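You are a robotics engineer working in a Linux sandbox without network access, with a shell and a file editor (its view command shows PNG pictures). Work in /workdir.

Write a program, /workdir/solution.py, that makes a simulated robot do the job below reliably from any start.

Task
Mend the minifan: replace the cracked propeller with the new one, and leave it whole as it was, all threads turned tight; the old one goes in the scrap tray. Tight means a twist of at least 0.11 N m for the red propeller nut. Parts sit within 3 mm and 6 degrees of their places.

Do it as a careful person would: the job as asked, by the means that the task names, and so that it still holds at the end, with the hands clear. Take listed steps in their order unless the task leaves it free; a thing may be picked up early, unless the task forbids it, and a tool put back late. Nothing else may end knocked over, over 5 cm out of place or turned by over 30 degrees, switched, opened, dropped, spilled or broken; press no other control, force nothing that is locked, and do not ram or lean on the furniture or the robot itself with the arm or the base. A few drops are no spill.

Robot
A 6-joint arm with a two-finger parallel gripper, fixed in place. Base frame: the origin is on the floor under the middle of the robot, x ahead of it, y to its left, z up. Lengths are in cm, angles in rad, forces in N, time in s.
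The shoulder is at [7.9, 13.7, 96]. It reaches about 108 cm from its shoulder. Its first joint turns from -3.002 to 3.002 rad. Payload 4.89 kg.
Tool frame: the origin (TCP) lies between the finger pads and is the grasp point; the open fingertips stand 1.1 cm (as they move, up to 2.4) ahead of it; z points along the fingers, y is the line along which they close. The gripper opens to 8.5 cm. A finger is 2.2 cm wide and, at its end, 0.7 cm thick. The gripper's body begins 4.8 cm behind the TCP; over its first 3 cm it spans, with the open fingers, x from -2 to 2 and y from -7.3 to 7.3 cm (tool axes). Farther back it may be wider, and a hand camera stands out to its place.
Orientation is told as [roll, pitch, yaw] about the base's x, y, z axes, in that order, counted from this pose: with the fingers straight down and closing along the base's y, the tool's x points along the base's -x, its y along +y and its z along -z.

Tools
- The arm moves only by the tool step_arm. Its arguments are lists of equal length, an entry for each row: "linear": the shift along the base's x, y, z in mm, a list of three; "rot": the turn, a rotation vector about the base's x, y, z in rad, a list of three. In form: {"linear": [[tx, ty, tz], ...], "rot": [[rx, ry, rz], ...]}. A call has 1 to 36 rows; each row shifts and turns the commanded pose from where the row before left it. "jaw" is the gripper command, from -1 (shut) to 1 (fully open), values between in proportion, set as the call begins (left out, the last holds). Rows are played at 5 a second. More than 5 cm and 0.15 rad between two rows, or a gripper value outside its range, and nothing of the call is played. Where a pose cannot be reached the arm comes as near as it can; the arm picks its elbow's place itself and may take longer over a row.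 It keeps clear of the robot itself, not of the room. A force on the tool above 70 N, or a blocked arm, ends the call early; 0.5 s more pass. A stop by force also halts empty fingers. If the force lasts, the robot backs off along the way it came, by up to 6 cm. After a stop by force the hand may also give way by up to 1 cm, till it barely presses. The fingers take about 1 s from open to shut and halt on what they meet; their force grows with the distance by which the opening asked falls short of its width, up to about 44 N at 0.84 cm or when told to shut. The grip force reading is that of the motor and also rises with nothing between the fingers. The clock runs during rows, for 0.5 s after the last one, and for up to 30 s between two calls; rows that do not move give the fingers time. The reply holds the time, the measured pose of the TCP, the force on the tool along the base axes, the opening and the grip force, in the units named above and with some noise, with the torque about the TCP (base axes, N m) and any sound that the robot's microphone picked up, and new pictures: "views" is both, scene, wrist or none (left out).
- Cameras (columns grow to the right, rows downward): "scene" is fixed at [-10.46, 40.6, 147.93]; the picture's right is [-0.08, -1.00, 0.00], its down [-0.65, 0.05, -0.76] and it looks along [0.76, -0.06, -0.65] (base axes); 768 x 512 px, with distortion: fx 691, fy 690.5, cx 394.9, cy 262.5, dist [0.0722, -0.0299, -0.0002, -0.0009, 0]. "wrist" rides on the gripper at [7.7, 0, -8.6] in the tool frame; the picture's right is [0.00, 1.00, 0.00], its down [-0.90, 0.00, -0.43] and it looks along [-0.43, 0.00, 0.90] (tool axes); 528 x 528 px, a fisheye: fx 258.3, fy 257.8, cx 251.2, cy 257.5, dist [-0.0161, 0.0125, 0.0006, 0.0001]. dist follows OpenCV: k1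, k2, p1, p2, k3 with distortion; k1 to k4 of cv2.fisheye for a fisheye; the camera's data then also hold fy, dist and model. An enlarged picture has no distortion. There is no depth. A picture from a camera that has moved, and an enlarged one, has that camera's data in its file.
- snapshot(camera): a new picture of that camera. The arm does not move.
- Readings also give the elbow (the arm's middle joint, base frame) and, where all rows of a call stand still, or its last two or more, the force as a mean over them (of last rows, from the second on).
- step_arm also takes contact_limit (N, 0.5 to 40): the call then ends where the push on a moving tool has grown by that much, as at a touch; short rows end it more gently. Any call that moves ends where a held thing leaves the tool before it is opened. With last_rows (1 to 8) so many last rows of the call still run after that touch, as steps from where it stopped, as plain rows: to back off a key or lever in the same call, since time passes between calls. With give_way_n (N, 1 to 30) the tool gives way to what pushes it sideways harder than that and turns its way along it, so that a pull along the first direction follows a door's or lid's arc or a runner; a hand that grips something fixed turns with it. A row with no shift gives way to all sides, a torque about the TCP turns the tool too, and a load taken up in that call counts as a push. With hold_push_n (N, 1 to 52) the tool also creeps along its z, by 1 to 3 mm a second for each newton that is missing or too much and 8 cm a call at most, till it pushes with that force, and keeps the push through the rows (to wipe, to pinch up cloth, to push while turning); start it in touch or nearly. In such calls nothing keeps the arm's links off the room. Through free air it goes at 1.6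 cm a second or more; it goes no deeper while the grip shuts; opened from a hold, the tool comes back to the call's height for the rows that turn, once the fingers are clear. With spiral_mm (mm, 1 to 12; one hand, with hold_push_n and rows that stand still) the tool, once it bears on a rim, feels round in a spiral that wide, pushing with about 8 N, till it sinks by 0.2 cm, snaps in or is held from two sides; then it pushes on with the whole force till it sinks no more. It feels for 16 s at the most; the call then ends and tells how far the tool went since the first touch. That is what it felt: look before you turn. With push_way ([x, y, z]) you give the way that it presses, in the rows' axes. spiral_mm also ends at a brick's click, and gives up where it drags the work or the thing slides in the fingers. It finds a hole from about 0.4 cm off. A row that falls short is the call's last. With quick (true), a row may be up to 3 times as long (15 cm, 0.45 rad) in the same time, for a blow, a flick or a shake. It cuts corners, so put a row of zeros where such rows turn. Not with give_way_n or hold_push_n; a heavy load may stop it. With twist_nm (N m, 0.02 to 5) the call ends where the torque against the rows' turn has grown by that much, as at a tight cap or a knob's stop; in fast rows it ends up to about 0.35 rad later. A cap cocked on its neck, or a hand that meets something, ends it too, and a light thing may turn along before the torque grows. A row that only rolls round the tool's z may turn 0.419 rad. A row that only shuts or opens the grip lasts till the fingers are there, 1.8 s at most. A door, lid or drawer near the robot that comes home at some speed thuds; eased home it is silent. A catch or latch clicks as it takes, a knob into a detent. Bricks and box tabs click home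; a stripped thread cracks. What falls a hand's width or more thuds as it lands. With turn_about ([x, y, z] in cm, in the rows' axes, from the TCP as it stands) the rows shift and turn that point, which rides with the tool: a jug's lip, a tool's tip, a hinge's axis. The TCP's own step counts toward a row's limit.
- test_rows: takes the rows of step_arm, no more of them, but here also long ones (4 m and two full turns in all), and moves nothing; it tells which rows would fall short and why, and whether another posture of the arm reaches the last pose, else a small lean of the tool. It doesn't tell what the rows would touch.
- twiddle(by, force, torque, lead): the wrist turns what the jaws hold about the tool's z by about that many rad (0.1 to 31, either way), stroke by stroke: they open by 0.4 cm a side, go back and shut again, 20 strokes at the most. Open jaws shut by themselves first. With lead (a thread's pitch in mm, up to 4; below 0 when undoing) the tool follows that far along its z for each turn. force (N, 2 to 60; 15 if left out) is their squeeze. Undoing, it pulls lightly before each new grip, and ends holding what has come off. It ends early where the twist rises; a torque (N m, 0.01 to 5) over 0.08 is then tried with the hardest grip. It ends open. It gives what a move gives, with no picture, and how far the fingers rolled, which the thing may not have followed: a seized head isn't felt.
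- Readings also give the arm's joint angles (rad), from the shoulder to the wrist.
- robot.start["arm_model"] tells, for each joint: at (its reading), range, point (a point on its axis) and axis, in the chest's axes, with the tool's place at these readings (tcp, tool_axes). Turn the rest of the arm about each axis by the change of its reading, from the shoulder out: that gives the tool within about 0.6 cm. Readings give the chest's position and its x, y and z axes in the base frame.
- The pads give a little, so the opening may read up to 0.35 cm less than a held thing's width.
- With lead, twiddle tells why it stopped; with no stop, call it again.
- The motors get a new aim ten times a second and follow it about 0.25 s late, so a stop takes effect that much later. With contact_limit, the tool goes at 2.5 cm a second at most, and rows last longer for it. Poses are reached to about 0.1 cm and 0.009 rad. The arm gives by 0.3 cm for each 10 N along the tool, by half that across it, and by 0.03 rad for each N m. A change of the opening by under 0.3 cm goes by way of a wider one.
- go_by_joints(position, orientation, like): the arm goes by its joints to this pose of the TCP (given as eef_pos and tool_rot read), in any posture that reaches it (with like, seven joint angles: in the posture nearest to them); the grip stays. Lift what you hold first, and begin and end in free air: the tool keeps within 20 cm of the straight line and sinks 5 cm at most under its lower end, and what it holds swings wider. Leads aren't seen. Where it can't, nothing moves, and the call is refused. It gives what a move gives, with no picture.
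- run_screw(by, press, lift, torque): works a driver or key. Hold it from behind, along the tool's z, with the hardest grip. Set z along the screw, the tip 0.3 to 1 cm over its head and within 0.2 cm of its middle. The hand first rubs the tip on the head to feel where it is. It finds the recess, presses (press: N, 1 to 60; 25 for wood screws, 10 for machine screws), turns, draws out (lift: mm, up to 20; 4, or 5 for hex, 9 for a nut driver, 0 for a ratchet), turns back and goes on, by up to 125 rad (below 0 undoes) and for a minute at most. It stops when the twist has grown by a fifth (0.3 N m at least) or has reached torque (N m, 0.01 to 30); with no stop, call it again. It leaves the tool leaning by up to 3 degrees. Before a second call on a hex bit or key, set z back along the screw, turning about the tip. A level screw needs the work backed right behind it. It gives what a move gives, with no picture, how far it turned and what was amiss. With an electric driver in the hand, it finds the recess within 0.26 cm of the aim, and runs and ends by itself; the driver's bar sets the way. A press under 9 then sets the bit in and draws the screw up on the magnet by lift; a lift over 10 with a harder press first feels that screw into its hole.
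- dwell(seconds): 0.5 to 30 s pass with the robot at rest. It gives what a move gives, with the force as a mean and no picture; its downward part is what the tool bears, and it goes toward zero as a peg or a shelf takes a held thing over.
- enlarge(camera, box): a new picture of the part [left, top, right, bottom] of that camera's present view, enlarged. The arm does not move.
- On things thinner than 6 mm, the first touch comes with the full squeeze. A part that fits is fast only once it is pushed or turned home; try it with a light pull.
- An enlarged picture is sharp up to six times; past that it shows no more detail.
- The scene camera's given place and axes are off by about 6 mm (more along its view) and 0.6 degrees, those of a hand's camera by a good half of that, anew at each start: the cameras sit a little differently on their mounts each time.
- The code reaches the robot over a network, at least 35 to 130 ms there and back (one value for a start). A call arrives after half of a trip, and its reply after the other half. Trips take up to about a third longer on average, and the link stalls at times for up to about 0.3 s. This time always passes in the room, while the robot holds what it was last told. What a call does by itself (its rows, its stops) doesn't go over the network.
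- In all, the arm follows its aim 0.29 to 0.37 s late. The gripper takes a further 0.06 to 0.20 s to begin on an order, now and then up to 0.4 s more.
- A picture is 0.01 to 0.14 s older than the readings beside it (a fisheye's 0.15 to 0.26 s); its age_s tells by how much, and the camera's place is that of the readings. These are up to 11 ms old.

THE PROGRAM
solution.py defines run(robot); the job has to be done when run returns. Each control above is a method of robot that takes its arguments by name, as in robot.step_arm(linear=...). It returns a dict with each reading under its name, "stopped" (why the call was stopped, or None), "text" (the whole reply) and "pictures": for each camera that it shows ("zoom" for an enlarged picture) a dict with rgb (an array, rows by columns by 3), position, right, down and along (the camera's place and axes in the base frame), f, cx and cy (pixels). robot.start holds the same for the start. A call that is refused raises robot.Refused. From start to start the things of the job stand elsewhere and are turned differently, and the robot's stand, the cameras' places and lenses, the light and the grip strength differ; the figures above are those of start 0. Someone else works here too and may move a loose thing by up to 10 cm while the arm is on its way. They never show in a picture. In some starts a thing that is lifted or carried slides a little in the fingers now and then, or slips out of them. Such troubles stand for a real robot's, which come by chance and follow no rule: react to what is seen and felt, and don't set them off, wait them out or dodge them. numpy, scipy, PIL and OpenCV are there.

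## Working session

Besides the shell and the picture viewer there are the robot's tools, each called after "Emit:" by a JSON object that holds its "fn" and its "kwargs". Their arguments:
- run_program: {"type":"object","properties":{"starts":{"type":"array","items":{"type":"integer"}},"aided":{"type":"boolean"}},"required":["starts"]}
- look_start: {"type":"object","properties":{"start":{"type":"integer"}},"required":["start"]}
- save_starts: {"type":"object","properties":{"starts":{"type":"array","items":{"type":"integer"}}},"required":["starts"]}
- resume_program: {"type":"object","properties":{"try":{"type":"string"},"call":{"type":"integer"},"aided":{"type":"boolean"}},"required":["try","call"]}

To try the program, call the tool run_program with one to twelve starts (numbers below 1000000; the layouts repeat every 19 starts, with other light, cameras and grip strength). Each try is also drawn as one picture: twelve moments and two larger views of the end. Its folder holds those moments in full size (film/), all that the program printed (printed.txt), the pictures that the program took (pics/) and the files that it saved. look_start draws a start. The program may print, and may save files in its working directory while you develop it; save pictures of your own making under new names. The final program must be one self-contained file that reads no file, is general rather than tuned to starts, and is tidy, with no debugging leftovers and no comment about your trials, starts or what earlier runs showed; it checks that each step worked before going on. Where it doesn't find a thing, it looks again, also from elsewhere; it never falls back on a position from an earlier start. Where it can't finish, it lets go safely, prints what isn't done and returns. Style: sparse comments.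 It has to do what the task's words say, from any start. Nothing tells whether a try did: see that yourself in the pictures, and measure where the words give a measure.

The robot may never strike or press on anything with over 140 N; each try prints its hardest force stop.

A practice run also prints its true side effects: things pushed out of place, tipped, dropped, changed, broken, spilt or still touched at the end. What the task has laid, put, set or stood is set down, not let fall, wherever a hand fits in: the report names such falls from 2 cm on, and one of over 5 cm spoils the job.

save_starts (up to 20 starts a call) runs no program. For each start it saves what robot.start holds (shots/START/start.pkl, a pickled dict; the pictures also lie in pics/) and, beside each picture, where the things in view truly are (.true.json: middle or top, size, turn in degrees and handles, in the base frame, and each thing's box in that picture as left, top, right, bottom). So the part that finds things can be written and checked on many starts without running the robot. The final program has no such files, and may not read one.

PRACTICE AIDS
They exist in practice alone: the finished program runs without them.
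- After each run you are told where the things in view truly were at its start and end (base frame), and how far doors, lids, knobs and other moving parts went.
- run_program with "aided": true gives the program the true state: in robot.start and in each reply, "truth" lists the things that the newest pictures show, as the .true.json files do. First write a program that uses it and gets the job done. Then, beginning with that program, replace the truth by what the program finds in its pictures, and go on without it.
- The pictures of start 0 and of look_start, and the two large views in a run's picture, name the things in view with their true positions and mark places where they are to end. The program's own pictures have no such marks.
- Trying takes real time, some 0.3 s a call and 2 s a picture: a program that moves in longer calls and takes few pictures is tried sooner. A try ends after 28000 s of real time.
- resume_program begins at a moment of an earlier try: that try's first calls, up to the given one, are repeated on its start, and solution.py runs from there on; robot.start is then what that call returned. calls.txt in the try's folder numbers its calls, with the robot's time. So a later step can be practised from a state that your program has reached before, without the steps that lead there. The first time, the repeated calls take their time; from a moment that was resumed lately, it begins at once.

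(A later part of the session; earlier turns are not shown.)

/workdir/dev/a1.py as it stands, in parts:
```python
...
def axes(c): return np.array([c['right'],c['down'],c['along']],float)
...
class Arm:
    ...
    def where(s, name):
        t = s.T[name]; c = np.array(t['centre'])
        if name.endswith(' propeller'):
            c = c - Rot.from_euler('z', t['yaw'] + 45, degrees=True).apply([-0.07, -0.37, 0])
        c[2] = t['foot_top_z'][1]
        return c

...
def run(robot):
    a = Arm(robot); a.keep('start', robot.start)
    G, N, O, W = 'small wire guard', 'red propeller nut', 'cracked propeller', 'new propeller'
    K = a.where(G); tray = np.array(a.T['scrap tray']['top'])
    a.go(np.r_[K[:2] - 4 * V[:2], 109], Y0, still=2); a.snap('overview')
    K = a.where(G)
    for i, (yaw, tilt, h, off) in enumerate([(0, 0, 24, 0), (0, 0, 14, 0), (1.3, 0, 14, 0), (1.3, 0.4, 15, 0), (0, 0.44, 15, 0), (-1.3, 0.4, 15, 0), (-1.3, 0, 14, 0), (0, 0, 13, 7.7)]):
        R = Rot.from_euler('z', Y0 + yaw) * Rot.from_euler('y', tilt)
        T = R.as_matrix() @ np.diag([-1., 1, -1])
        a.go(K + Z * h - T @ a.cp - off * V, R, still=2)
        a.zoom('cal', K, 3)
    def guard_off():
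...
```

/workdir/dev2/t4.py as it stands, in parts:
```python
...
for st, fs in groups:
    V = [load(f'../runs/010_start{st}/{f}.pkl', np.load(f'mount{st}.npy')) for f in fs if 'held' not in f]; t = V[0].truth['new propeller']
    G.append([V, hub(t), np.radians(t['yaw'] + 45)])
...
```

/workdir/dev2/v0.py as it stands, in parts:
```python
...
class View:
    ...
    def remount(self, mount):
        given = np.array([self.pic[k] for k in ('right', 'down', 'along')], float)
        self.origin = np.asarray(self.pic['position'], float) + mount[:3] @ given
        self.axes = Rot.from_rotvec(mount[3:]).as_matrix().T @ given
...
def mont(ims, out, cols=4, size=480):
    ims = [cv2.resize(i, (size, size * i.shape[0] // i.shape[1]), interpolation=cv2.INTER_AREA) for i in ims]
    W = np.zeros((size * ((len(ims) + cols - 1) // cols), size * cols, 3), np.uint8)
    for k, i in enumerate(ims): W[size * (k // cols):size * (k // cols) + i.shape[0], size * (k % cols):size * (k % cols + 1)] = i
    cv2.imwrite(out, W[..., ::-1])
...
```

View /tmp/m1.png

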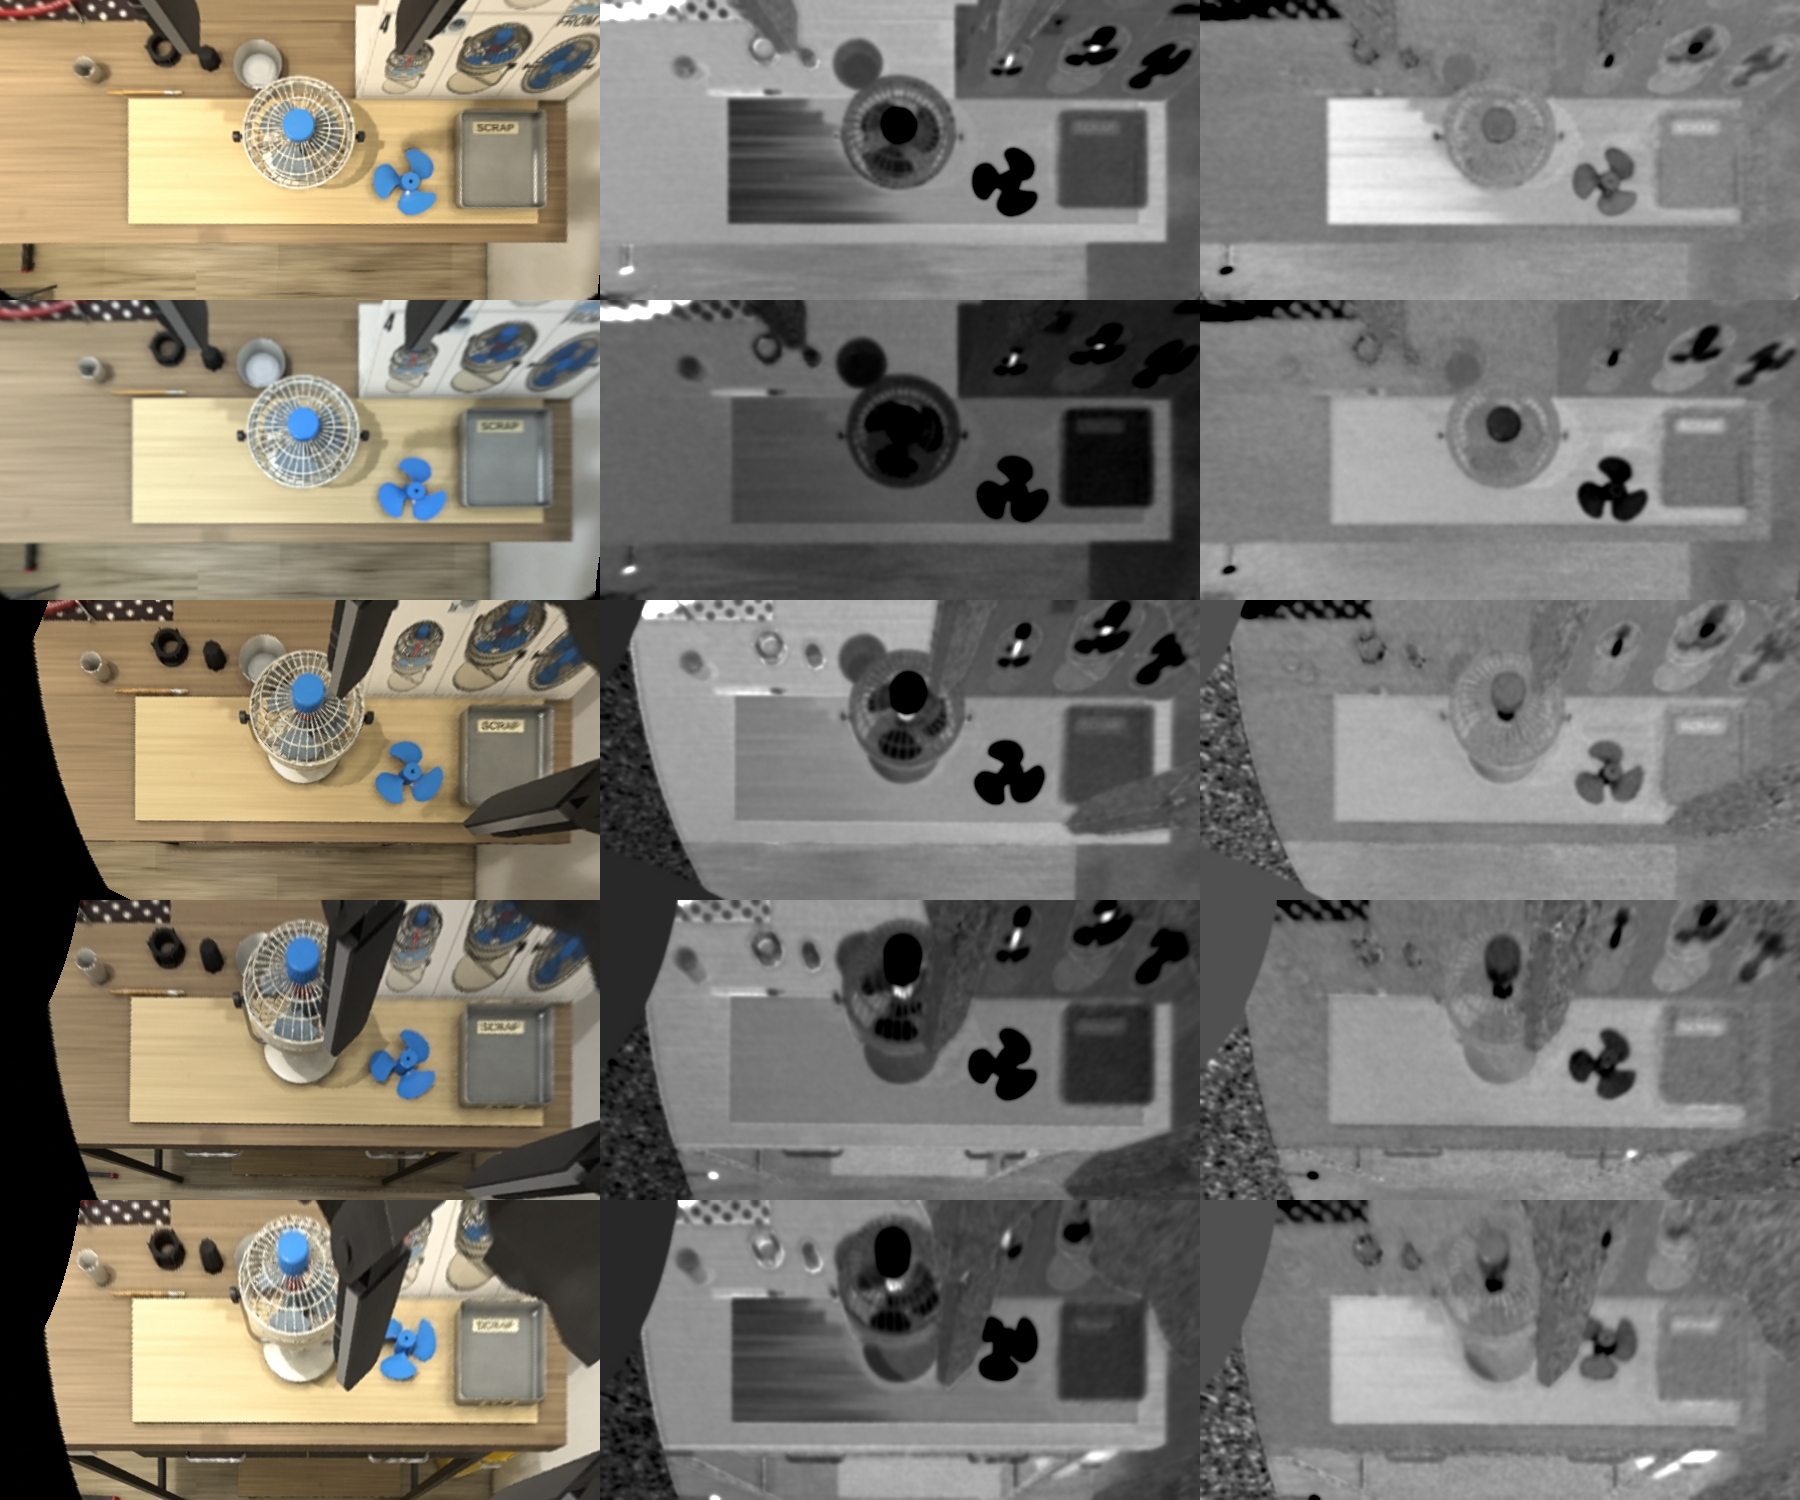

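```bash
cd /workdir/dev2; cat > p1_vision.py <<'E'
"""Replaces the cracked propeller of a minifan. Lengths are in cm, angles in rad."""
from dataclasses import dataclass

import cv2
import numpy as np
from scipy import ndimage
from scipy.spatial.transform import Rotation

UP = np.array([0.0, 0.0, 1.0])


class Mishap(Exception):
    """A step went wrong and has to be begun again."""


# ---------------------------------------------------------------- geometry

def unit(vectors):
    return vectors / (np.linalg.norm(vectors, axis=-1, keepdims=True) + 1e-12)


def flat(vectors):
    return vectors * [1, 1, 0]


def span(a, b):
    return np.linalg.norm(flat(a - b), axis=-1)


def heading(angle):
    return np.stack([np.cos(angle), np.sin(angle), np.zeros_like(angle)], -1)


def wrap(angle, period=2 * np.pi):
    return (angle + period / 2) % period - period / 2


def turned(vector):
    return Rotation.from_rotvec(vector).as_matrix()


def lean_of(axis):
    """The rotation vector that tips the vertical onto an axis."""
    about = np.cross(UP, axis)
    return unit(about) * np.arctan2(np.linalg.norm(about), axis[2])


class Pose:
    def __init__(self, place, turn=np.eye(3)):
        self.place, self.turn = np.array(place, float), turn

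    @staticmethod
    def of(place, yaw=0.0, lean=np.zeros(3)):
        return Pose(place, turned(lean) @ turned(UP * yaw))

    def __call__(self, points):
        return points @ self.turn.T + self.place

    def __matmul__(self, other):
        return Pose(self(other.place), self.turn @ other.turn)

    def local(self, points):
        return (points - self.place) @ self.turn

    def inverse(self):
        return Pose(-self.place @ self.turn, self.turn.T)

    @property
    def axis(self):
        return self.turn[:, 2]

    @property
    def lean(self):
        return lean_of(self.axis)

    @property
    def tilt(self):
        return np.linalg.norm(self.lean)

    @property
    def yaw(self):
        x, y, _ = turned(-self.lean) @ self.turn[:, 0]
        return np.arctan2(y, x)


# ---------------------------------------------------------------- the things
# A shape's origin is the middle of its top. An edge point holds its place,
# its tangent and the normals of the two faces that meet there.

def circle(radius, count=48):
    return radius * heading(np.linspace(0, 2 * np.pi, count, endpoint=False))


def lathe(profile, corners, count=72):
    """The edges at some corners of a round part's (radius, height) profile."""
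    out, profile = circle(1, count), np.array(profile, float)
    normals = [dr * UP - dz * out for dr, dz in unit(np.diff(profile, axis=0))]
    return np.concatenate([
        np.stack([profile[i, 0] * out + profile[i, 1] * UP, np.cross(UP, out), normals[i - 1], normals[i]], 1)
        for i in corners])


def sheet(outline, shares):
    """The edges of a thin sheet with a clockwise outline."""
    steps = np.diff(outline, axis=0)
    along = unit(steps)
    out = unit(np.cross(UP, along))
    top = np.cross(along, out)
    return np.concatenate([np.stack([outline[:-1] + share * steps, along, out / 1e3 + top, out / 1e3 - top], 1)
                           for share in shares])


@dataclass(eq=False)
class Shape:
    name: str
    edges: list             # pairs of a colour and edge points
    plan: list              # polygons of the view from above
    depth: float            # of that view under the top
    height: float
    radius: float
    period: float = 0.0     # the turn after which it looks the same; 0 for round things
    width: float = 0.0      # between the fingers
    rise: float = 0.0       # of the grasp point over the top

    @property
    def colour(self):
        return self.edges[0][0]

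    @property
    def points(self):
        return np.concatenate([edges[:, 0] for _, edges in self.edges])

    def drawn(self, cell, yaw=0.0):
        half = int((np.abs(np.concatenate(self.plan)).max() * 1.42 + 2) / cell)
        mask = np.zeros((2 * half + 1,) * 2, np.uint8)
        for polygon in self.plan:
            corners = (polygon @ turned(UP * yaw).T)[:, :2] / cell + half
            cv2.fillPoly(mask, [np.int32(corners * 16)], 1, shift=4)
        return mask


BLADE = np.array([
    (-0.48, 1.86, -0.8), (-1.16, 2.65, -0.8), (-2.04, 3.25, -0.83), (-3.13, 3.84, -0.83), (-3.62, 4.3, -0.83),
    (-3.6, 4.62, -0.84), (-3.41, 5.19, -0.92), (-2.87, 5.83, -1.06), (-1.98, 6.33, -1.21), (-0.97, 6.57, -1.36),
    (0.0, 6.65, -1.51), (1.06, 6.56, -1.65), (2.0, 6.26, -1.78), (2.78, 5.75, -1.9), (3.21, 5.12, -2.01),
    (3.52, 4.05, -2.07), (3.37, 3.38, -2.1), (2.96, 2.81, -2.1), (2.25, 2.21, -2.1), (1.4, 1.55, -2.1)])
BLADES = [BLADE @ turned(UP * k * 2 * np.pi / 3).T for k in range(3)]
BLADE_EDGES = np.concatenate([sheet(blade, (0.25, 0.75)) for blade in BLADES])
TRAY_RIM = np.array([(-8.25, 9.5, 0), (8.25, 9.5, 0), (8.25, -9.5, 0), (-8.25, -9.5, 0), (-8.25, 9.5, 0)])
RING = [(7.9, -2.9), (7.9, -0.85), (8.2, -0.85), (8.5, -1.25), (8.2, -2.9), (7.9, -2.9), (7.9, -0.85)]


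def propeller(name, colour):
    return Shape(name, [(colour, BLADE_EDGES)], [*BLADES, circle(1.7)], depth=1.4, height=2.4, radius=6.7,
                 period=2 * np.pi / 3, width=3.4, rise=1.52)


KNOB = Shape('guard knob', [('blue', lathe([(0, 0), (2.1, 0), (2.2, -0.1), (2.2, -1.2)], (1, 2)))],
             [circle(2.2)], depth=0.3, height=1.2, radius=2.2)
GUARD = Shape('guard', [*KNOB.edges, ('pale', lathe([(8.2, -4.0), (8.5, -4.15), (8.2, -4.3)], (1,)))],
              KNOB.plan, depth=0.3, height=4.4, radius=8.5, width=4.4, rise=1.0)
NUT = Shape('nut', [('red', lathe([(0, 0), (1.2, -0.17), (1.25, -0.55), (1.22, -1.9), (0, -1.9)], (1, 2, 3)))],
            [circle(1.3)], depth=0.8, height=1.9, radius=1.3, width=2.6, rise=0.85)
OLD = propeller('cracked propeller', 'slate')
NEW = propeller('new propeller', 'blue')
TRAY = Shape('scrap tray', [('pale', sheet(TRAY_RIM, np.linspace(0.1, 0.9, 24)))], [TRAY_RIM],
             depth=0.3, height=2.2, radius=12.6, period=np.pi)
FAN = Shape('fan', [('pale', lathe(RING, (2, 3, 5), 120))],
            [np.concatenate([circle(8.3), circle(8.3)[:1], circle(7.3)[:1], circle(7.3)[::-1]])],
            depth=1.3, height=11.1, radius=8.5)


# ---------------------------------------------------------------- pictures

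def ramp(values, low, high):
    return np.clip((values - low) / (high - low), 0, 1)


def finger_reach(width):
    """How far the fingertips stand ahead of the grasp point."""
    return 2.4 - 1.3 * (max(width - 1.2, 0) / 7.3) ** 2.3


@dataclass
class Tuning:
    """What is learnt about a camera: its error on the mount, and the blueness of the wood and the knob."""
    mount: np.ndarray
    wood: float = -0.2
    blue: float = 0.5


class View:
    """A picture with its camera and, for the wrist's, the hand and its load."""

    def __init__(self, picture, tuning, hand=None, width=0.0, load=None):
        self.picture, self.tuning, self.hand, self.width, self.load = picture, tuning, hand, width, load
        self.given = Pose(picture['position'], np.array([picture[k] for k in ('right', 'down', 'along')], float).T)
        r, g, b = cv2.split(cv2.GaussianBlur(picture['rgb'].astype(np.float32), (0, 0), 0.8))
        total = r + g + b + 30
        self.blueness, self.redness, self.straw = (2 * b - r - g) / total, (r - g) / total, (2 * g - r - b) / total
        self.light = np.log(total)

    @property
    def camera(self):
        return self.given @ Pose(self.tuning.mount[:3], turned(self.tuning.mount[3:]))

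    def project(self, points):
        lens = self.picture
        x, y, z = np.moveaxis(self.camera.local(points), -1, 0)
        if lens.get('model') == 'fisheye':
            radius = np.hypot(x, y) + 1e-9
            angle = np.arctan2(radius, z)
            scale = np.where(angle < 1.12, angle * np.polyval([*lens['dist'][::-1], 1], angle ** 2), 9) / radius
        else:
            z = np.maximum(z, 1e-3)
            k1, k2 = lens['dist'][:2] if lens.get('model') == 'radial' else (0, 0)
            square = np.minimum((x * x + y * y) / z ** 2, 1)
            scale = (1 + k1 * square + k2 * square ** 2) / z
        return np.stack([lens['cx'] + lens['f'] * x * scale, lens['cy'] + lens.get('fy', lens['f']) * y * scale], -1)

    def hidden(self, points):
        """Which points lie behind the hand or its load."""
        if self.hand is None:
            return np.zeros(points.shape[:-1], bool)
        eye, ends = self.hand.local(self.camera.place), self.hand.local(points)
        hidden = np.zeros(points.shape[:-1], bool)
        for plane in (-2.0, -1.2, -0.4, 0.4, 1.2):
            share = (plane - eye[0]) / np.maximum(ends[..., :1] - eye[0], plane - eye[0])
            x, y, z = np.moveaxis(eye + share * (ends - eye), -1, 0)
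            aside, over = np.abs(y) - self.width / 2, z + finger_reach(self.width)
            finger = (aside > -0.15) & (aside < 1.5 + 0.6 * over) & (over > (1.5 if plane < -1.5 else -0.2))
            hidden |= (x > -1.3 if plane > -1.5 else x > -2.1) & (finger | (z > 2.0) & (aside < 5))
        if self.load:
            shape, pose = self.load
            eye, ends = pose.local(self.camera.place), pose.local(points)
            mask = cv2.dilate(shape.drawn(0.2), np.ones((7, 7), np.uint8))
            share = (eye[2] + shape.depth) / np.maximum(eye[2] - ends[..., 2:], 1e-3)
            cells = np.clip((eye + share * (ends - eye)) / 0.2 + len(mask) // 2, 0, len(mask) - 1).astype(int)
            hidden |= mask[cells[..., 1], cells[..., 0]] > 0
        return hidden

    def sample(self, image, points):
        """An image's values at a grid of points, NaN where they aren't seen."""
        pixels = np.clip(self.project(points), -9, 9999).astype(np.float32)
        values = cv2.remap(image, pixels, None, cv2.INTER_LINEAR, borderValue=np.nan)
        return np.where(self.hidden(points), np.nan, values)

    def tint(self, colour):
        if colour == 'red':
            return self.redness * 2.5
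        return (self.blueness - self.tuning.wood) / (self.tuning.blue - self.tuning.wood)


# Per colour: the least step of tint at an edge, where the tint sets in, and where it gives out.
COLOURS = {'blue': (0.2, (0.55, 0.8), (8, 9)), 'red': (0.2, (0.4, 0.7), (8, 9)),
           'slate': (0.07, (0.24, 0.36), (0.62, 0.8)), 'pale': (0.04, (0.03, 0.14), (0.4, 0.6))}


def likeness(tint, colour):
    _, onset, end = COLOURS[colour]
    return ramp(tint, *onset) - ramp(tint, *end)


def measure(view, colour, edges, pose, reach):
    """Seeks a model's outline in a view: its points, normals, offsets, whether found, and a pixel's size."""
    points = pose(edges[:, 0])
    tangents, first, second = np.moveaxis(edges[:, 1:] @ pose.turn.T, 1, 0)
    sight = points - view.camera.place
    pixel = np.median(np.linalg.norm(sight, axis=1)) / view.picture['f']
    normals = unit(np.cross(tangents, sight))
    normals *= np.sign(np.sum(normals * (first + second), 1))[:, None]
    step = max(0.6 * pixel, reach / 25)
    count = int(reach / step) + 2
    offsets = step * np.arange(-count - 3, count + 4)
    tint = view.sample(view.tint(colour), points[:, None] + normals[:, None] * offsets[:, None])
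    outline = np.sum(first * sight, 1) * np.sum(second * sight, 1) < 0
    seen = outline & np.isfinite(tint[:, count:count + 7]).all(1)
    tint, offsets = tint[seen], offsets[3:-3]
    drop = np.nan_to_num(tint[:, :-6] - tint[:, 6:])
    fitting = np.nan_to_num(likeness(tint[:, :-6], colour)) > (0 if colour != 'pale' else -1)
    peak = np.clip(np.argmax(np.minimum(drop, 6 * COLOURS[colour][0]) * fitting
                             * np.exp(-0.5 * (offsets / (count * step)) ** 2), 1), 1, len(offsets) - 2)
    rows = np.arange(len(peak))
    near = np.clip(peak[:, None] + np.arange(-4, 5), 0, len(offsets) - 1)
    weights = np.maximum(drop[rows[:, None], near] - 0.6 * drop[rows[:, None], near].max(1, keepdims=True), 1e-9)
    found = (drop[rows, peak] > COLOURS[colour][0]) & fitting[rows, peak]
    return points[seen], normals[seen], np.sum(weights * offsets[near], 1) / weights.sum(1), found, pixel


def robust_step(slopes, offsets, weights, scale, spread, drift):
    """A least-squares step that discounts stray edges; spread and drift describe the prior."""
    prior = 1 / np.asarray(spread) ** 2
    step = np.zeros(len(prior))
    for width in (3, 1, 0.5, 0.35, 0.35, 0.35):
        trust = weights / (1 + ((offsets - slopes @ step) / (scale * width)) ** 2) ** 2
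        step = np.linalg.solve(slopes.T @ (slopes * trust[:, None]) + np.diag(prior),
                               slopes.T @ (trust * offsets) - prior * drift)
    return step


def fit(views, shape, pose, spread, reach, frame=np.eye(3)):
    """Fits a shape's pose to views, spread being the leeway along and about the frame's axes.

    Gives the pose and the share of its outline that the views bear out.
    """
    drift = np.zeros(6)
    for reach in np.geomspace(reach, 0.15, 5)[[0, 0, 1, 2, 3, 4, 4]]:
        slopes, offsets, weights, matches = [], [], [], []
        for colour, edges in shape.edges:
            match = []
            for view in views:
                points, normals, offset, found, pixel = measure(view, colour, edges, pose, reach)
                slopes.append(np.hstack([normals @ frame, np.cross(points - pose.place, normals) @ frame]))
                offsets.append(offset)
                weights.append(found / (0.04 + 2 * pixel) ** 2)
                match.extend(found & (np.abs(offset) < 0.07 + pixel))
            matches.append(np.sum(match) / max(len(match), 0.2 * len(edges)))
        step = robust_step(np.vstack(slopes), np.hstack(offsets), np.hstack(weights), reach, spread, drift)
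        drift += step
        pose = Pose(pose.place + frame @ step[:3], turned(frame @ step[3:]) @ pose.turn)
    return pose, np.mean(matches)


def ground(centre, half, cell, height):
    ticks = np.arange(-half, half + cell / 2, cell)
    x, y = np.meshgrid(centre[0] + ticks, centre[1] + ticks)
    return np.stack([x, y, np.full_like(x, height)], -1)


def candidates(views, shape, centre, half, tops, count=3):
    """Upright poses at which a shape's plan best matches the views, trying its top at several heights."""
    cell = max(0.25 if shape.radius < 9 else 0.5, half / 160)
    yaws = np.arange(0, shape.period, 0.15) if shape.period else [0.0]
    kernels = []
    for yaw in yaws:
        inside = shape.drawn(cell, yaw)
        gap = ndimage.distance_transform_edt(inside == 0) * cell
        around = (gap > 0.3) & (gap < 1.6)
        kernels.append(np.float32(inside / inside.sum() - around / around.sum()))
    peaks = []
    for top in tops:
        grid = ground(centre, half, cell, top - shape.depth)
        maps = np.array([likeness(view.sample(view.tint(shape.colour), grid), shape.colour) for view in views])
        plan = np.float32((np.nansum(maps, 0) + 0.03) / (np.isfinite(maps).sum(0) + 0.1))
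        scores = np.array([cv2.filter2D(plan, -1, kernel) for kernel in kernels])
        best = scores.max(0)
        for i, j in np.argwhere((best > 0.25) & (best == ndimage.maximum_filter(best, int(4 / cell)))):
            peaks.append((best[i, j], Pose.of(grid[i, j] + UP * shape.depth, yaws[scores[:, i, j].argmax()])))
    chosen = []
    for _, pose in sorted(peaks, key=lambda peak: -peak[0]):
        if len(chosen) < count and all(np.linalg.norm(pose.place - other.place) > 3.5 for other in chosen):
            chosen.append(pose)
    return chosen


def calibrate(views, knob):
    """Finds the knob's place together with the error of the views' common camera mount."""
    tuning, (colour, edges) = views[0].tuning, KNOB.edges[0]
    spread = [9, 9, 9, 0.4, 0.4, 0.4, 0.008, 0.008, 0.008]
    for reach in (1.2, 0.9, 0.5, 0.3, 0.2, 0.15, 0.15):
        slopes, offsets, found = [], [], []
        for view in views:
            points, normals, offset, match, _ = measure(view, colour, edges, Pose(knob), reach)
            camera = view.camera
            slopes.append(np.hstack([normals, -normals @ camera.turn,
                                     np.cross(normals, points - camera.place) @ camera.turn]))
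            offsets.append(offset)
            found.append(match)
        offsets, found = np.hstack(offsets), np.hstack(found)
        step = robust_step(np.vstack(slopes), offsets, found / 0.04 ** 2, reach, spread, np.r_[0, 0, 0, tuning.mount])
        knob, tuning.mount = knob + step[:3], tuning.mount + step[3:]
    return knob, np.sum(found & (np.abs(offsets) < 0.06)) / max(len(found), 20 * len(views))
E
cat > old.py <<'E'
from p1_vision import *
import pickle, glob, json
from v0 import mont
W={'small':4.4,'red':2.56,'cracked':3.35,'new':3.35}
def load(f,tuning,cam=None,width=8.5):
    r=pickle.load(open(f,'rb')); p=r['pictures'][cam] if cam else list(r['pictures'].values())[-1]
    v=View(p,tuning)
    if cam!='scene':
        a=np.radians(25.42); M=Pose([-7.72,0,8.74],np.array([[0,1,0],[np.cos(a),0,np.sin(a)],[np.sin(a),0,-np.cos(a)]]).T)
        v.hand=v.given@M.inverse(); v.width=width
    v.truth={t['name']:t for t in r.get('truth',[])}; return v
NAMES={GUARD:'small wire guard',KNOB:'small wire guard',NUT:'red propeller nut',OLD:'cracked propeller',NEW:'new propeller',FAN:'desk minifan',TRAY:'scrap tray'}
def true(T,shape):
    t=T[NAMES[shape]]; y=np.radians(t['yaw']+45)
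    if shape is TRAY: return Pose.of(np.r_[t.get('top',t.get('centre'))[:2],75.1],np.radians(t['yaw']))
    c=np.r_[t['centre'][:2],t['foot_top_z'][1]]
    if shape.period: c=c-turned(UP*y)@[-.07,-.37,0]
    return Pose.of(c,y)
def show(v,shape,pose,reach=.15):
    img=v.picture['rgb'].copy()
    for col,e in shape.edges:
        p,n,o,f,px=measure(v,col,e,pose,reach)
        for u,ok in zip(v.project(p),f&(abs(o)<.07+px)): cv2.circle(img,(int(u[0]*16),int(u[1]*16)),24,(0,255,0) if ok else (255,0,255),-1,cv2.LINE_AA,4)
    return img
def err(p,t,shape): return '%s tilt %.1f yaw %.1f'%((p.place-t.place).round(2),np.degrees(p.tilt),np.degrees(wrap(p.yaw-t.yaw,shape.period)) if shape.period else 0)
E
cat > t10.py <<'E'
from old import *
import time
for k in range(19):
    T={t['name']:t for t in json.load(open(f'../shots/{k}/pics/000_scene.true.json'))['things']}
    v=load(f'../shots/{k}/start.pkl',Tuning(np.zeros(6)),'scene'); t0=time.time()
    C=candidates([v],GUARD,np.array([30,0,0]),100,np.arange(45,111,3.),12)
    R=sorted([fit([v],GUARD,c,[5,5,5,1e-3,1e-3,1e-3],1.0) for c in C],key=lambda r:-r[1]); t=true(T,GUARD)
    print(k,round(time.time()-t0,1),[((r[0].place-t.place).round(1).tolist(),round(float(r[1]),2)) for r in R[:4]])
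E
python t10.py
```

```text
0 0.7 [([-0.2, 0.5, 2.3], 0.69), ([-0.0, 0.6, 2.1], 0.69), ([1.0, 0.9, 1.1], 0.64), ([-0.2, 0.5, 2.3], 0.62)]
1 0.7 [([-1.3, 1.7, -0.2], 0.69), ([-1.6, 3.4, -1.9], 0.65), ([-1.9, 4.6, -3.2], 0.62), ([-3.1, 10.6, -8.9], 0.59)]
2 0.7 [([-0.3, 1.0, -0.7], 0.62), ([-1.3, 3.7, -2.9], 0.62), ([-2.3, 6.4, -5.1], 0.6), ([0.7, -2.1, 1.8], 0.59)]
3 0.7 [([-2.3, 5.6, -2.8], 0.65), ([-3.5, 9.9, -5.2], 0.65), ([-1.3, 1.6, -0.7], 0.59), ([50.8, 23.3, -41.8], 0.5)]
4 0.6 [([-0.2, -0.9, -0.5], 0.66), ([-0.1, -4.5, 2.4], 0.65), ([-0.6, 5.6, -5.8], 0.65), ([-0.4, 2.8, -3.5], 0.65)]
5 0.7 [([0.8, 2.2, -3.0], 0.67), ([1.9, -3.2, 1.7], 0.66), ([1.4, -0.8, -0.3], 0.65), ([0.3, 4.1, -4.6], 0.65)]
6 0.7 [([-3.2, 4.3, -4.1], 0.58), ([-6.2, 11.7, -11.7], 0.56), ([-7.2, 14.2, -14.4], 0.53), ([-4.8, 8.5, -8.4], 0.52)]
7 0.7 [([-2.3, 7.1, -5.7], 0.69), ([10.5, -19.3, -12.6], 0.51), ([10.1, -16.7, -14.8], 0.49), ([-9.4, 36.8, -22.6], 0.45)]
8 0.6 [([-1.6, -1.0, 1.8], 0.72), ([-1.0, -0.9, 1.3], 0.71), ([-1.8, -1.0, 2.0], 0.69), ([-3.7, -1.0, 3.3], 0.61)]
9 0.4 [([-1.8, 0.9, 0.8], 0.71), ([-2.3, 0.9, 1.3], 0.69), ([-2.8, 0.9, 1.6], 0.68), ([2.1, 1.3, -2.2], 0.62)]
10 0.4 [([-0.3, 0.4, 0.8], 0.65), ([2.6, 1.4, -2.2], 0.57), ([4.9, 2.1, -4.6], 0.57), ([7.6, 3.1, -7.4], 0.56)]
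11 0.5 [([4.2, 0.8, -4.0], 0.62), ([9.8, -10.1, -6.8], 0.51), ([14.4, -10.1, -11.7], 0.5), ([-0.2, 0.1, 1.8], 0.5)]
12 0.4 [([-1.9, 6.1, -5.1], 0.57), ([-3.0, 9.8, -8.8], 0.57), ([-4.0, 12.7, -11.8], 0.56), ([-4.9, 15.3, -14.5], 0.51)]
13 0.5 [([-1.3, 6.4, -4.8], 0.72), ([-0.7, 4.2, -3.3], 0.71), ([1.6, -3.3, 1.8], 0.65), ([0.6, 0.1, -0.5], 0.62)]
14 0.4 [([-1.8, 6.1, -3.3], 0.67), ([1.6, -3.7, 2.5], 0.62), ([2.7, -7.3, 4.7], 0.6), ([0.1, 0.6, -0.0], 0.59)]
15 0.4 [([-1.5, 2.4, -0.2], 0.7), ([-2.2, 5.9, -2.3], 0.69), ([-0.6, -2.0, 2.4], 0.63), ([0.2, -6.1, 4.9], 0.56)]
16 0.4 [([-1.0, 3.2, -4.7], 0.65), ([-0.5, 1.1, -2.9], 0.64), ([0.3, -1.4, -0.8], 0.63), ([0.8, -4.0, 1.5], 0.6)]
17 0.4 [([1.4, 0.1, -0.3], 0.64), ([0.7, 3.6, -3.2], 0.63), ([1.7, -2.1, 1.4], 0.62), ([0.3, 5.9, -5.0], 0.6)]
18 0.4 [([-1.0, 3.4, -2.5], 0.65), ([-2.2, 6.0, -4.7], 0.63), ([0.4, 0.2, 0.0], 0.62), ([1.7, -2.8, 2.5], 0.62)]
```

```bash
cd /workdir/dev2; cat > t11.py <<'E'
from old import *
def circles(G, prof, use, colour, reaches=(.4,.3,.2,.15,.15,.15), fix=()):
    prof=np.array(prof,float); n=len(use)
    for reach in reaches:
        J=[];y=[];W=[]
        for gi,(V,c) in enumerate(G):
            for v in V:
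                for k,i in enumerate(use):
                    p,m,off,w,px=measure(v,colour,lathe(prof,[i],120),Pose(c),reach)
                    j=np.zeros((len(p),2*n+3*len(G))); j[:,2*k]=(unit(flat(p-c))*m).sum(1); j[:,2*k+1]=m[:,2]; j[:,2*n+3*gi:2*n+3*gi+3]=m
                    J.append(j);y.append(off);W.append(w/(.03+px)**2)
        J=np.vstack(J);y=np.concatenate(y);W=np.concatenate(W)
        pr=np.r_[[.05]*(2*n),[.2,.2,1e-3]*len(G)]; pr[list(fix)]=1e-4
        x=robust_step(J,y,W,reach,pr,0*pr); r=y-J@x
        prof[use]+=x[:2*n].reshape(-1,2)
        for gi,g in enumerate(G): g[1]=g[1]+x[2*n+3*gi:][:3]
    print(prof[use].round(3).tolist(),np.median(abs(r[W>0])).round(4),[(J[:,2*k]!=0).sum() for k in range(n)],[g[1].round(2).tolist() for g in G])
    return prof
TU={1:Tuning(np.load('mount1.npy'),-.25,.52),2:Tuning(np.load('mount2.npy'),-.15,.6)}
def L(st,f,w=8.5): return load(f'../runs/010_start{st}/{f}.pkl',TU[st],width=w)
def grp(st,fs,shape,w=8.5):
    V=[L(st,f,w) for f in fs]; return [V,true(V[0].truth,shape).place+[0,-.07,0]]
if __name__=='__main__':
    for st in (1,2):
        o=L(st,'002_overview'); t=true(o.truth,GUARD); s=load(f'../runs/010_start{st}/001_start.pkl',Tuning(np.zeros(6)),'scene'); o.tuning=Tuning(np.zeros(6))
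        for c in candidates([s,o],GUARD,t.place,15,np.arange(75,100,1.),2):
            p,q=fit([s,o],GUARD,c,[3,3,3,1e-3,1e-3,1e-3],1.0); print(err(c,t,GUARD),err(p,t,GUARD),q); p,q=fit([o],GUARD,p,[1,1,1,1e-3,1e-3,1e-3],.6); print(err(p,t,GUARD),q)
        V=[L(st,f'{i:03d}_cal') for i in range(3,11)]+[L(st,'013_pre_small',6.5)]; TU[st].mount=np.zeros(6); print(calibrate(V,p.place),TU[st].mount)
        o=L(st,'002_overview'); print('wood',np.nanmedian(o.sample(o.blueness,circle(15)[None]+t.place-14.3*UP)),'knob',np.nanmedian(o.sample(o.blueness,circle(1)[None]+t.place)))
    G=[grp(1,['021_trayview','023_top_cracked','024_pre_cracked'],FAN,4.8),grp(1,['030_shaftwide','031_ov','037_lost','051_shaft_heldw','055_newseatedw'],FAN,4.8),grp(2,['021_trayview','023_top_cracked','024_pre_cracked'],FAN,4.8),grp(2,['030_shaftwide','031_ov','037_shaft_heldw'],FAN,4.8)]
    P=circles(G,RING,[2,3,5],'pale'); RG=Shape('',[('pale',lathe(P,(2,3,5),120))],[],0,0,0)
    ims=[show(v,RG,Pose(g[1])) for g in G for v in g[0][1:3]]
    G=[grp(1,['002_overview','011_ov'],GUARD),grp(1,['016_ov','021_trayview','031_ov'],GUARD,6.5),grp(2,['002_overview','011_ov'],GUARD),grp(2,['016_ov','031_ov'],GUARD,6.5)]
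    P=circles(G,[(8.2, -4.0), (8.5, -4.15), (8.2, -4.3)],[1],'pale')
    ims+=[show(g[0][1-k%2],GUARD,Pose(g[1])) for k,g in enumerate(G)]
    G=[grp(1,['057_top_red','058_pre_red'],NUT,4.2),grp(1,['017_top_red','018_pre_red'],NUT,4.2),grp(2,['017_top_red','018_pre_red'],NUT,4.2),grp(2,['044_pre_red'],NUT,4.2)]
    P=circles(G,[(0, 0), (1.2, -0.17), (1.25, -0.55), (1.22, -1.9), (0, -1.9)],[1,2,3],'red',fix=[3,5])
    ims+=[show(g[0][-1],NUT,Pose(g[1])) for g in G]
    mont(ims,'/tmp/m1.png',4,480)
E
python t11.py
```

```text
[-0.75  0.    0.8 ] tilt 0.0 yaw 0.0 [-0.84 -0.45  1.77] tilt 0.0 yaw 0.0 0.5809294871794872
[-0.4  -0.11  1.23] tilt 0.0 yaw 0.0 0.5472222222222222
[  7.25 -15.   -12.2 ] tilt 0.0 yaw 0.0 [  7.56 -15.36 -12.11] tilt 0.0 yaw 0.0 0.41812865497076024
[  7.59 -15.39 -12.09] tilt 0.0 yaw 0.0 0.3354700854700855
(array([58.89107017, 55.70605153, 75.10813415]), np.float64(0.0)) [0. 0. 0. 0. 0. 0.]
wood -0.24725495 knob 0.42650333
[ 0.25 -0.25 -0.2 ] tilt 0.0 yaw 0.0 [ 0.16 -0.49  0.45] tilt 0.0 yaw 0.0 0.7083333333333334
[ 0.16 -0.49  0.38] tilt 0.0 yaw 0.0 0.7847222222222222
[ 1.75  0.75 -5.2 ] tilt 0.0 yaw 0.0 [ 1.64  0.99 -4.22] tilt 0.0 yaw 0.0 0.27923976608187134
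[ 1.66  0.98 -4.21] tilt 0.0 yaw 0.0 0.4722222222222222
(array([58.30526627, 63.94991197, 87.2430936 ]), np.float64(0.9475587703435805)) [ 0.33893562 -0.09173022 -0.04993168 -0.00173464 -0.00134525  0.00167864]
wood -0.15318008 knob 0.52949107
[[8.284, -0.676], [8.479, -1.086], [7.77, -2.637]] 0.0276 [np.int64(1030), np.int64(348), np.int64(1411)] [[51.03, 71.31, 84.0], [51.01, 71.31, 84.0], [58.25, 64.08, 84.0], [58.19, 64.03, 84.0]]
[[8.683, -3.625]] 0.051 [np.int64(893)] [[51.16, 71.18, 87.2], [33.6, 85.95, 77.3], [58.42, 63.96, 87.2], [40.52, 78.99, 77.3]]
[[1.19, -0.116], [1.26, -0.55], [1.214, -1.9]] 0.0163 [np.int64(239), np.int64(396), np.int64(205)] [[36.24, 71.94, 74.8], [51.03, 71.1, 85.0], [58.28, 63.97, 85.0], [43.36, 64.72, 74.8]]
```

View /tmp/m1.png

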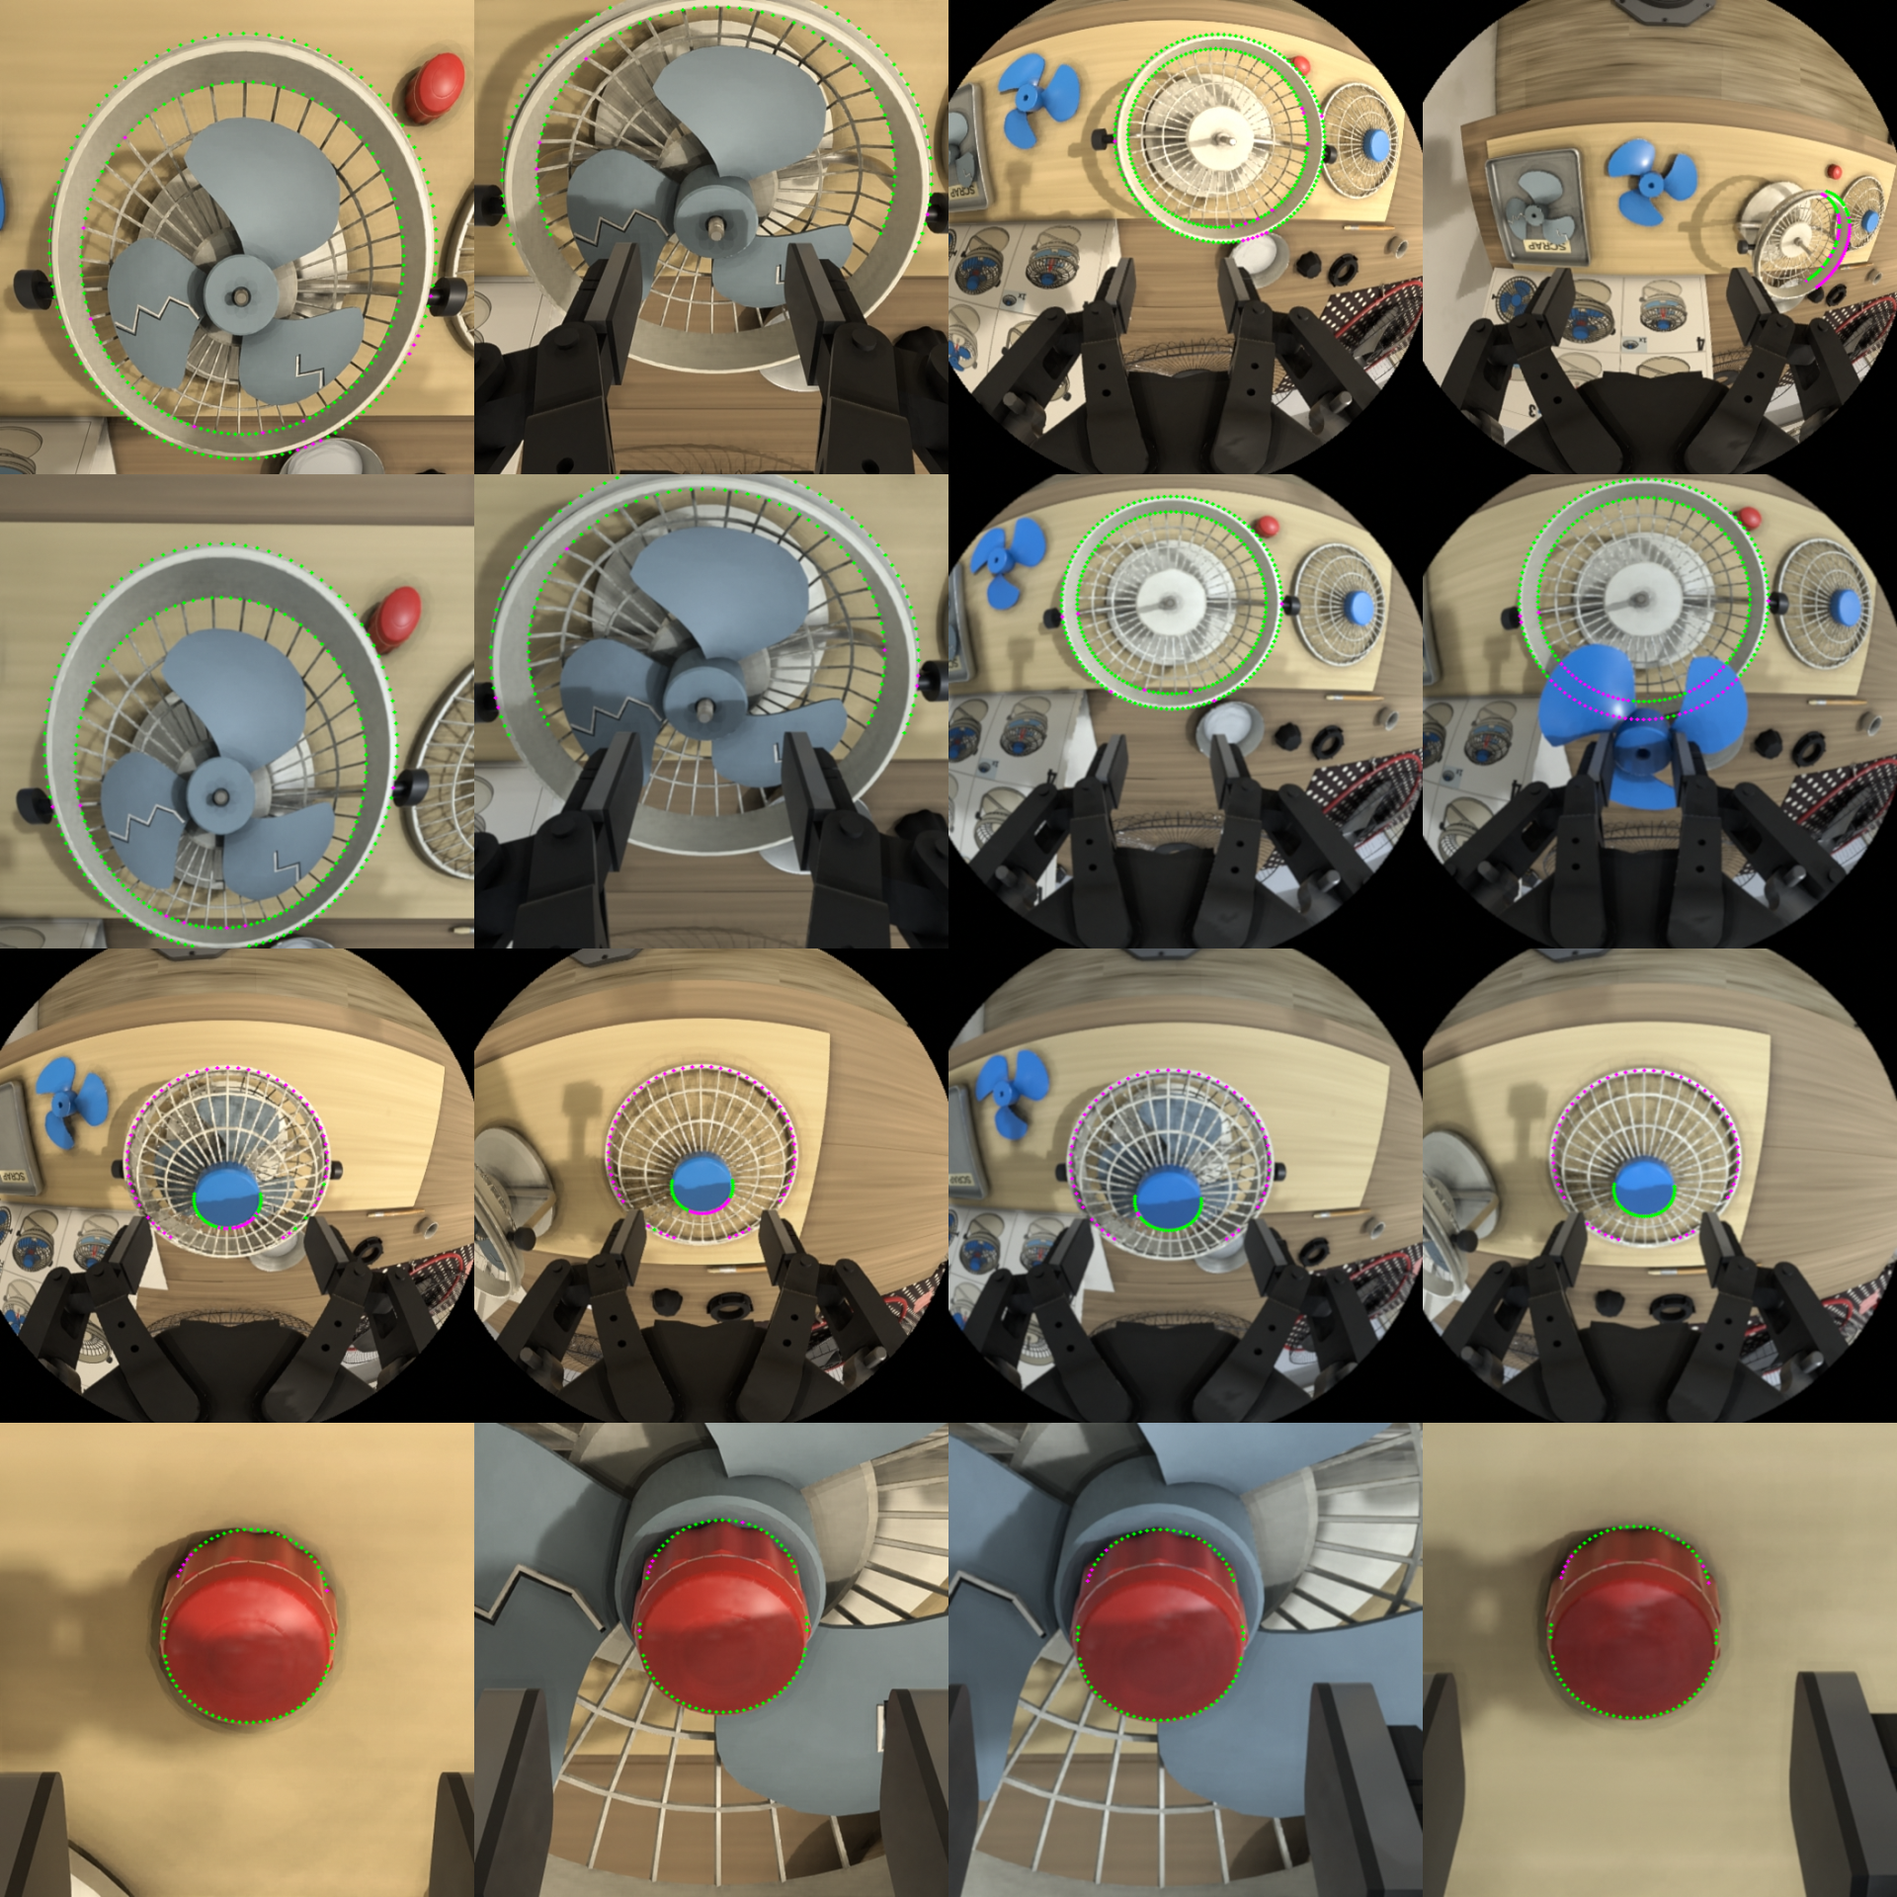

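```bash
cd /workdir/dev2; python - <<'E'
s=open('p1_vision.py').read()
a=s.index("        for plane in (-2.0"); b=s.index("        if self.load:")
s=s[:a]+'''        for plane in (-2.0, -1.2, -0.4, 0.4, 1.2):
            share = (plane - eye[0]) / np.maximum(ends[..., :1] - eye[0], plane - eye[0])
            x, y, z = np.moveaxis(eye + share * (ends - eye), -1, 0)
            aside, over = np.abs(y) - self.width / 2, z + finger_reach(self.width)
            pad = (x > -1.25) & (aside > -0.15) & (over > -0.2)
            link = (x > -2.05) & (z > np.clip(1.6 - 1.5 * aside, 1.6, 4.4))
            hidden |= (pad | link) & (aside < 1.1 + 0.5 * over)
'''+s[b:]
open('p1_vision.py','w').write(s)
E
cat > t12.py <<'E'
from t11 import *
ims=[]
for st,f,w in ((1,'002_overview',8.5),(1,'016_ov',6.5),(1,'051_shaft_heldw',3.35),(1,'019_held_a_red',2.56),(1,'024_pre_cracked',4.8),(1,'035_held_b_new',0),(2,'056_guard_aim',4.4),(1,'027_overtray',3.35)):
    v=L(st,f,w)
    if f[:3] in('051','027'): sh=NEW if f[:3]=='051' else OLD; v.load=(sh,true(v.truth,sh))
    g=ground(v.hand.place,70,.12,v.hand.place[2]-12).reshape(-1,3); h=v.hidden(g); u=v.project(g[h]).astype(int); u=u[((u>=0)&(u<528)).all(1)]
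    im=v.picture['rgb'].copy(); im[u[:,1],u[:,0],0]=160; ims.append(im)
G=[grp(1,['002_overview','011_ov'],GUARD),grp(1,['016_ov','021_trayview','031_ov'],GUARD,6.5),grp(2,['002_overview','011_ov'],GUARD),grp(2,['016_ov','031_ov'],GUARD,6.5)]
P=circles(G,[(8.2, -3.2), (8.5, -3.35), (8.2, -3.5)],[1],'pale',reaches=(.5,.4,.4,.3,.3,.2,.2,.2,.2))
circles([G[1],G[3]],P,[1],'pale',reaches=(.3,.2,.2,.2,.2));circles([G[0],G[2]],P,[1],'pale',reaches=(.3,.2,.2,.2,.2))
RG=Shape('',[('pale',lathe(P,(1,),120))],[],0,0,0)
ims+=[show(g[0][1-k%2],RG,Pose(g[1])) for k,g in enumerate(G)]
G=[grp(1,['021_trayview','023_top_cracked','024_pre_cracked'],FAN,4.8),grp(1,['030_shaftwide','031_ov','037_lost','051_shaft_heldw','055_newseatedw'],FAN,4.8),grp(2,['021_trayview','023_top_cracked','024_pre_cracked'],FAN,4.8),grp(2,['030_shaftwide','031_ov','037_shaft_heldw'],FAN,4.8)]
P=circles(G,[(7.8, -2.64), (7.9, -0.7), (8.28, -0.7), (8.48, -1.1), (8.2, -2.64), (7.8, -2.64), (7.9, -0.7)],[2,3,5],'pale')
G=[grp(1,['057_top_red','058_pre_red'],NUT,4.2),grp(1,['017_top_red','018_pre_red'],NUT,4.2),grp(2,['017_top_red','018_pre_red'],NUT,4.2),grp(2,['044_pre_red'],NUT,4.2)]
P=circles(G,[(0, 0), (1.2, -0.17), (1.25, -0.55), (1.22, -1.9), (0, -1.9)],[1,2,3],'red',fix=[3,5])
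mont(ims,'/tmp/m1.png',4,480)
E
python t12.py
```

```text
[[8.604, -3.455]] 0.0333 [np.int64(1009)] [[51.33, 71.0, 87.2], [33.77, 85.77, 77.3], [58.37, 63.94, 87.2], [40.47, 78.93, 77.3]]
[[8.599, -3.446]] 0.0358 [np.int64(556)] [[33.76, 85.77, 77.3], [40.47, 78.92, 77.3]]
[[8.635, -3.518]] 0.0317 [np.int64(456)] [[51.35, 71.02, 87.2], [58.39, 63.95, 87.2]]
[[8.138, -0.451], [8.472, -1.094], [7.767, -2.661]] 0.0285 [np.int64(786), np.int64(638), np.int64(1473)] [[51.23, 71.21, 84.0], [51.23, 71.21, 84.0], [58.24, 64.09, 84.0], [58.18, 64.04, 84.0]]
[[1.19, -0.13], [1.257, -0.55], [1.219, -1.9]] 0.0168 [np.int64(240), np.int64(392), np.int64(208)] [[36.43, 71.86, 74.8], [51.22, 71.02, 85.0], [58.27, 63.98, 85.0], [43.36, 64.72, 74.8]]
```

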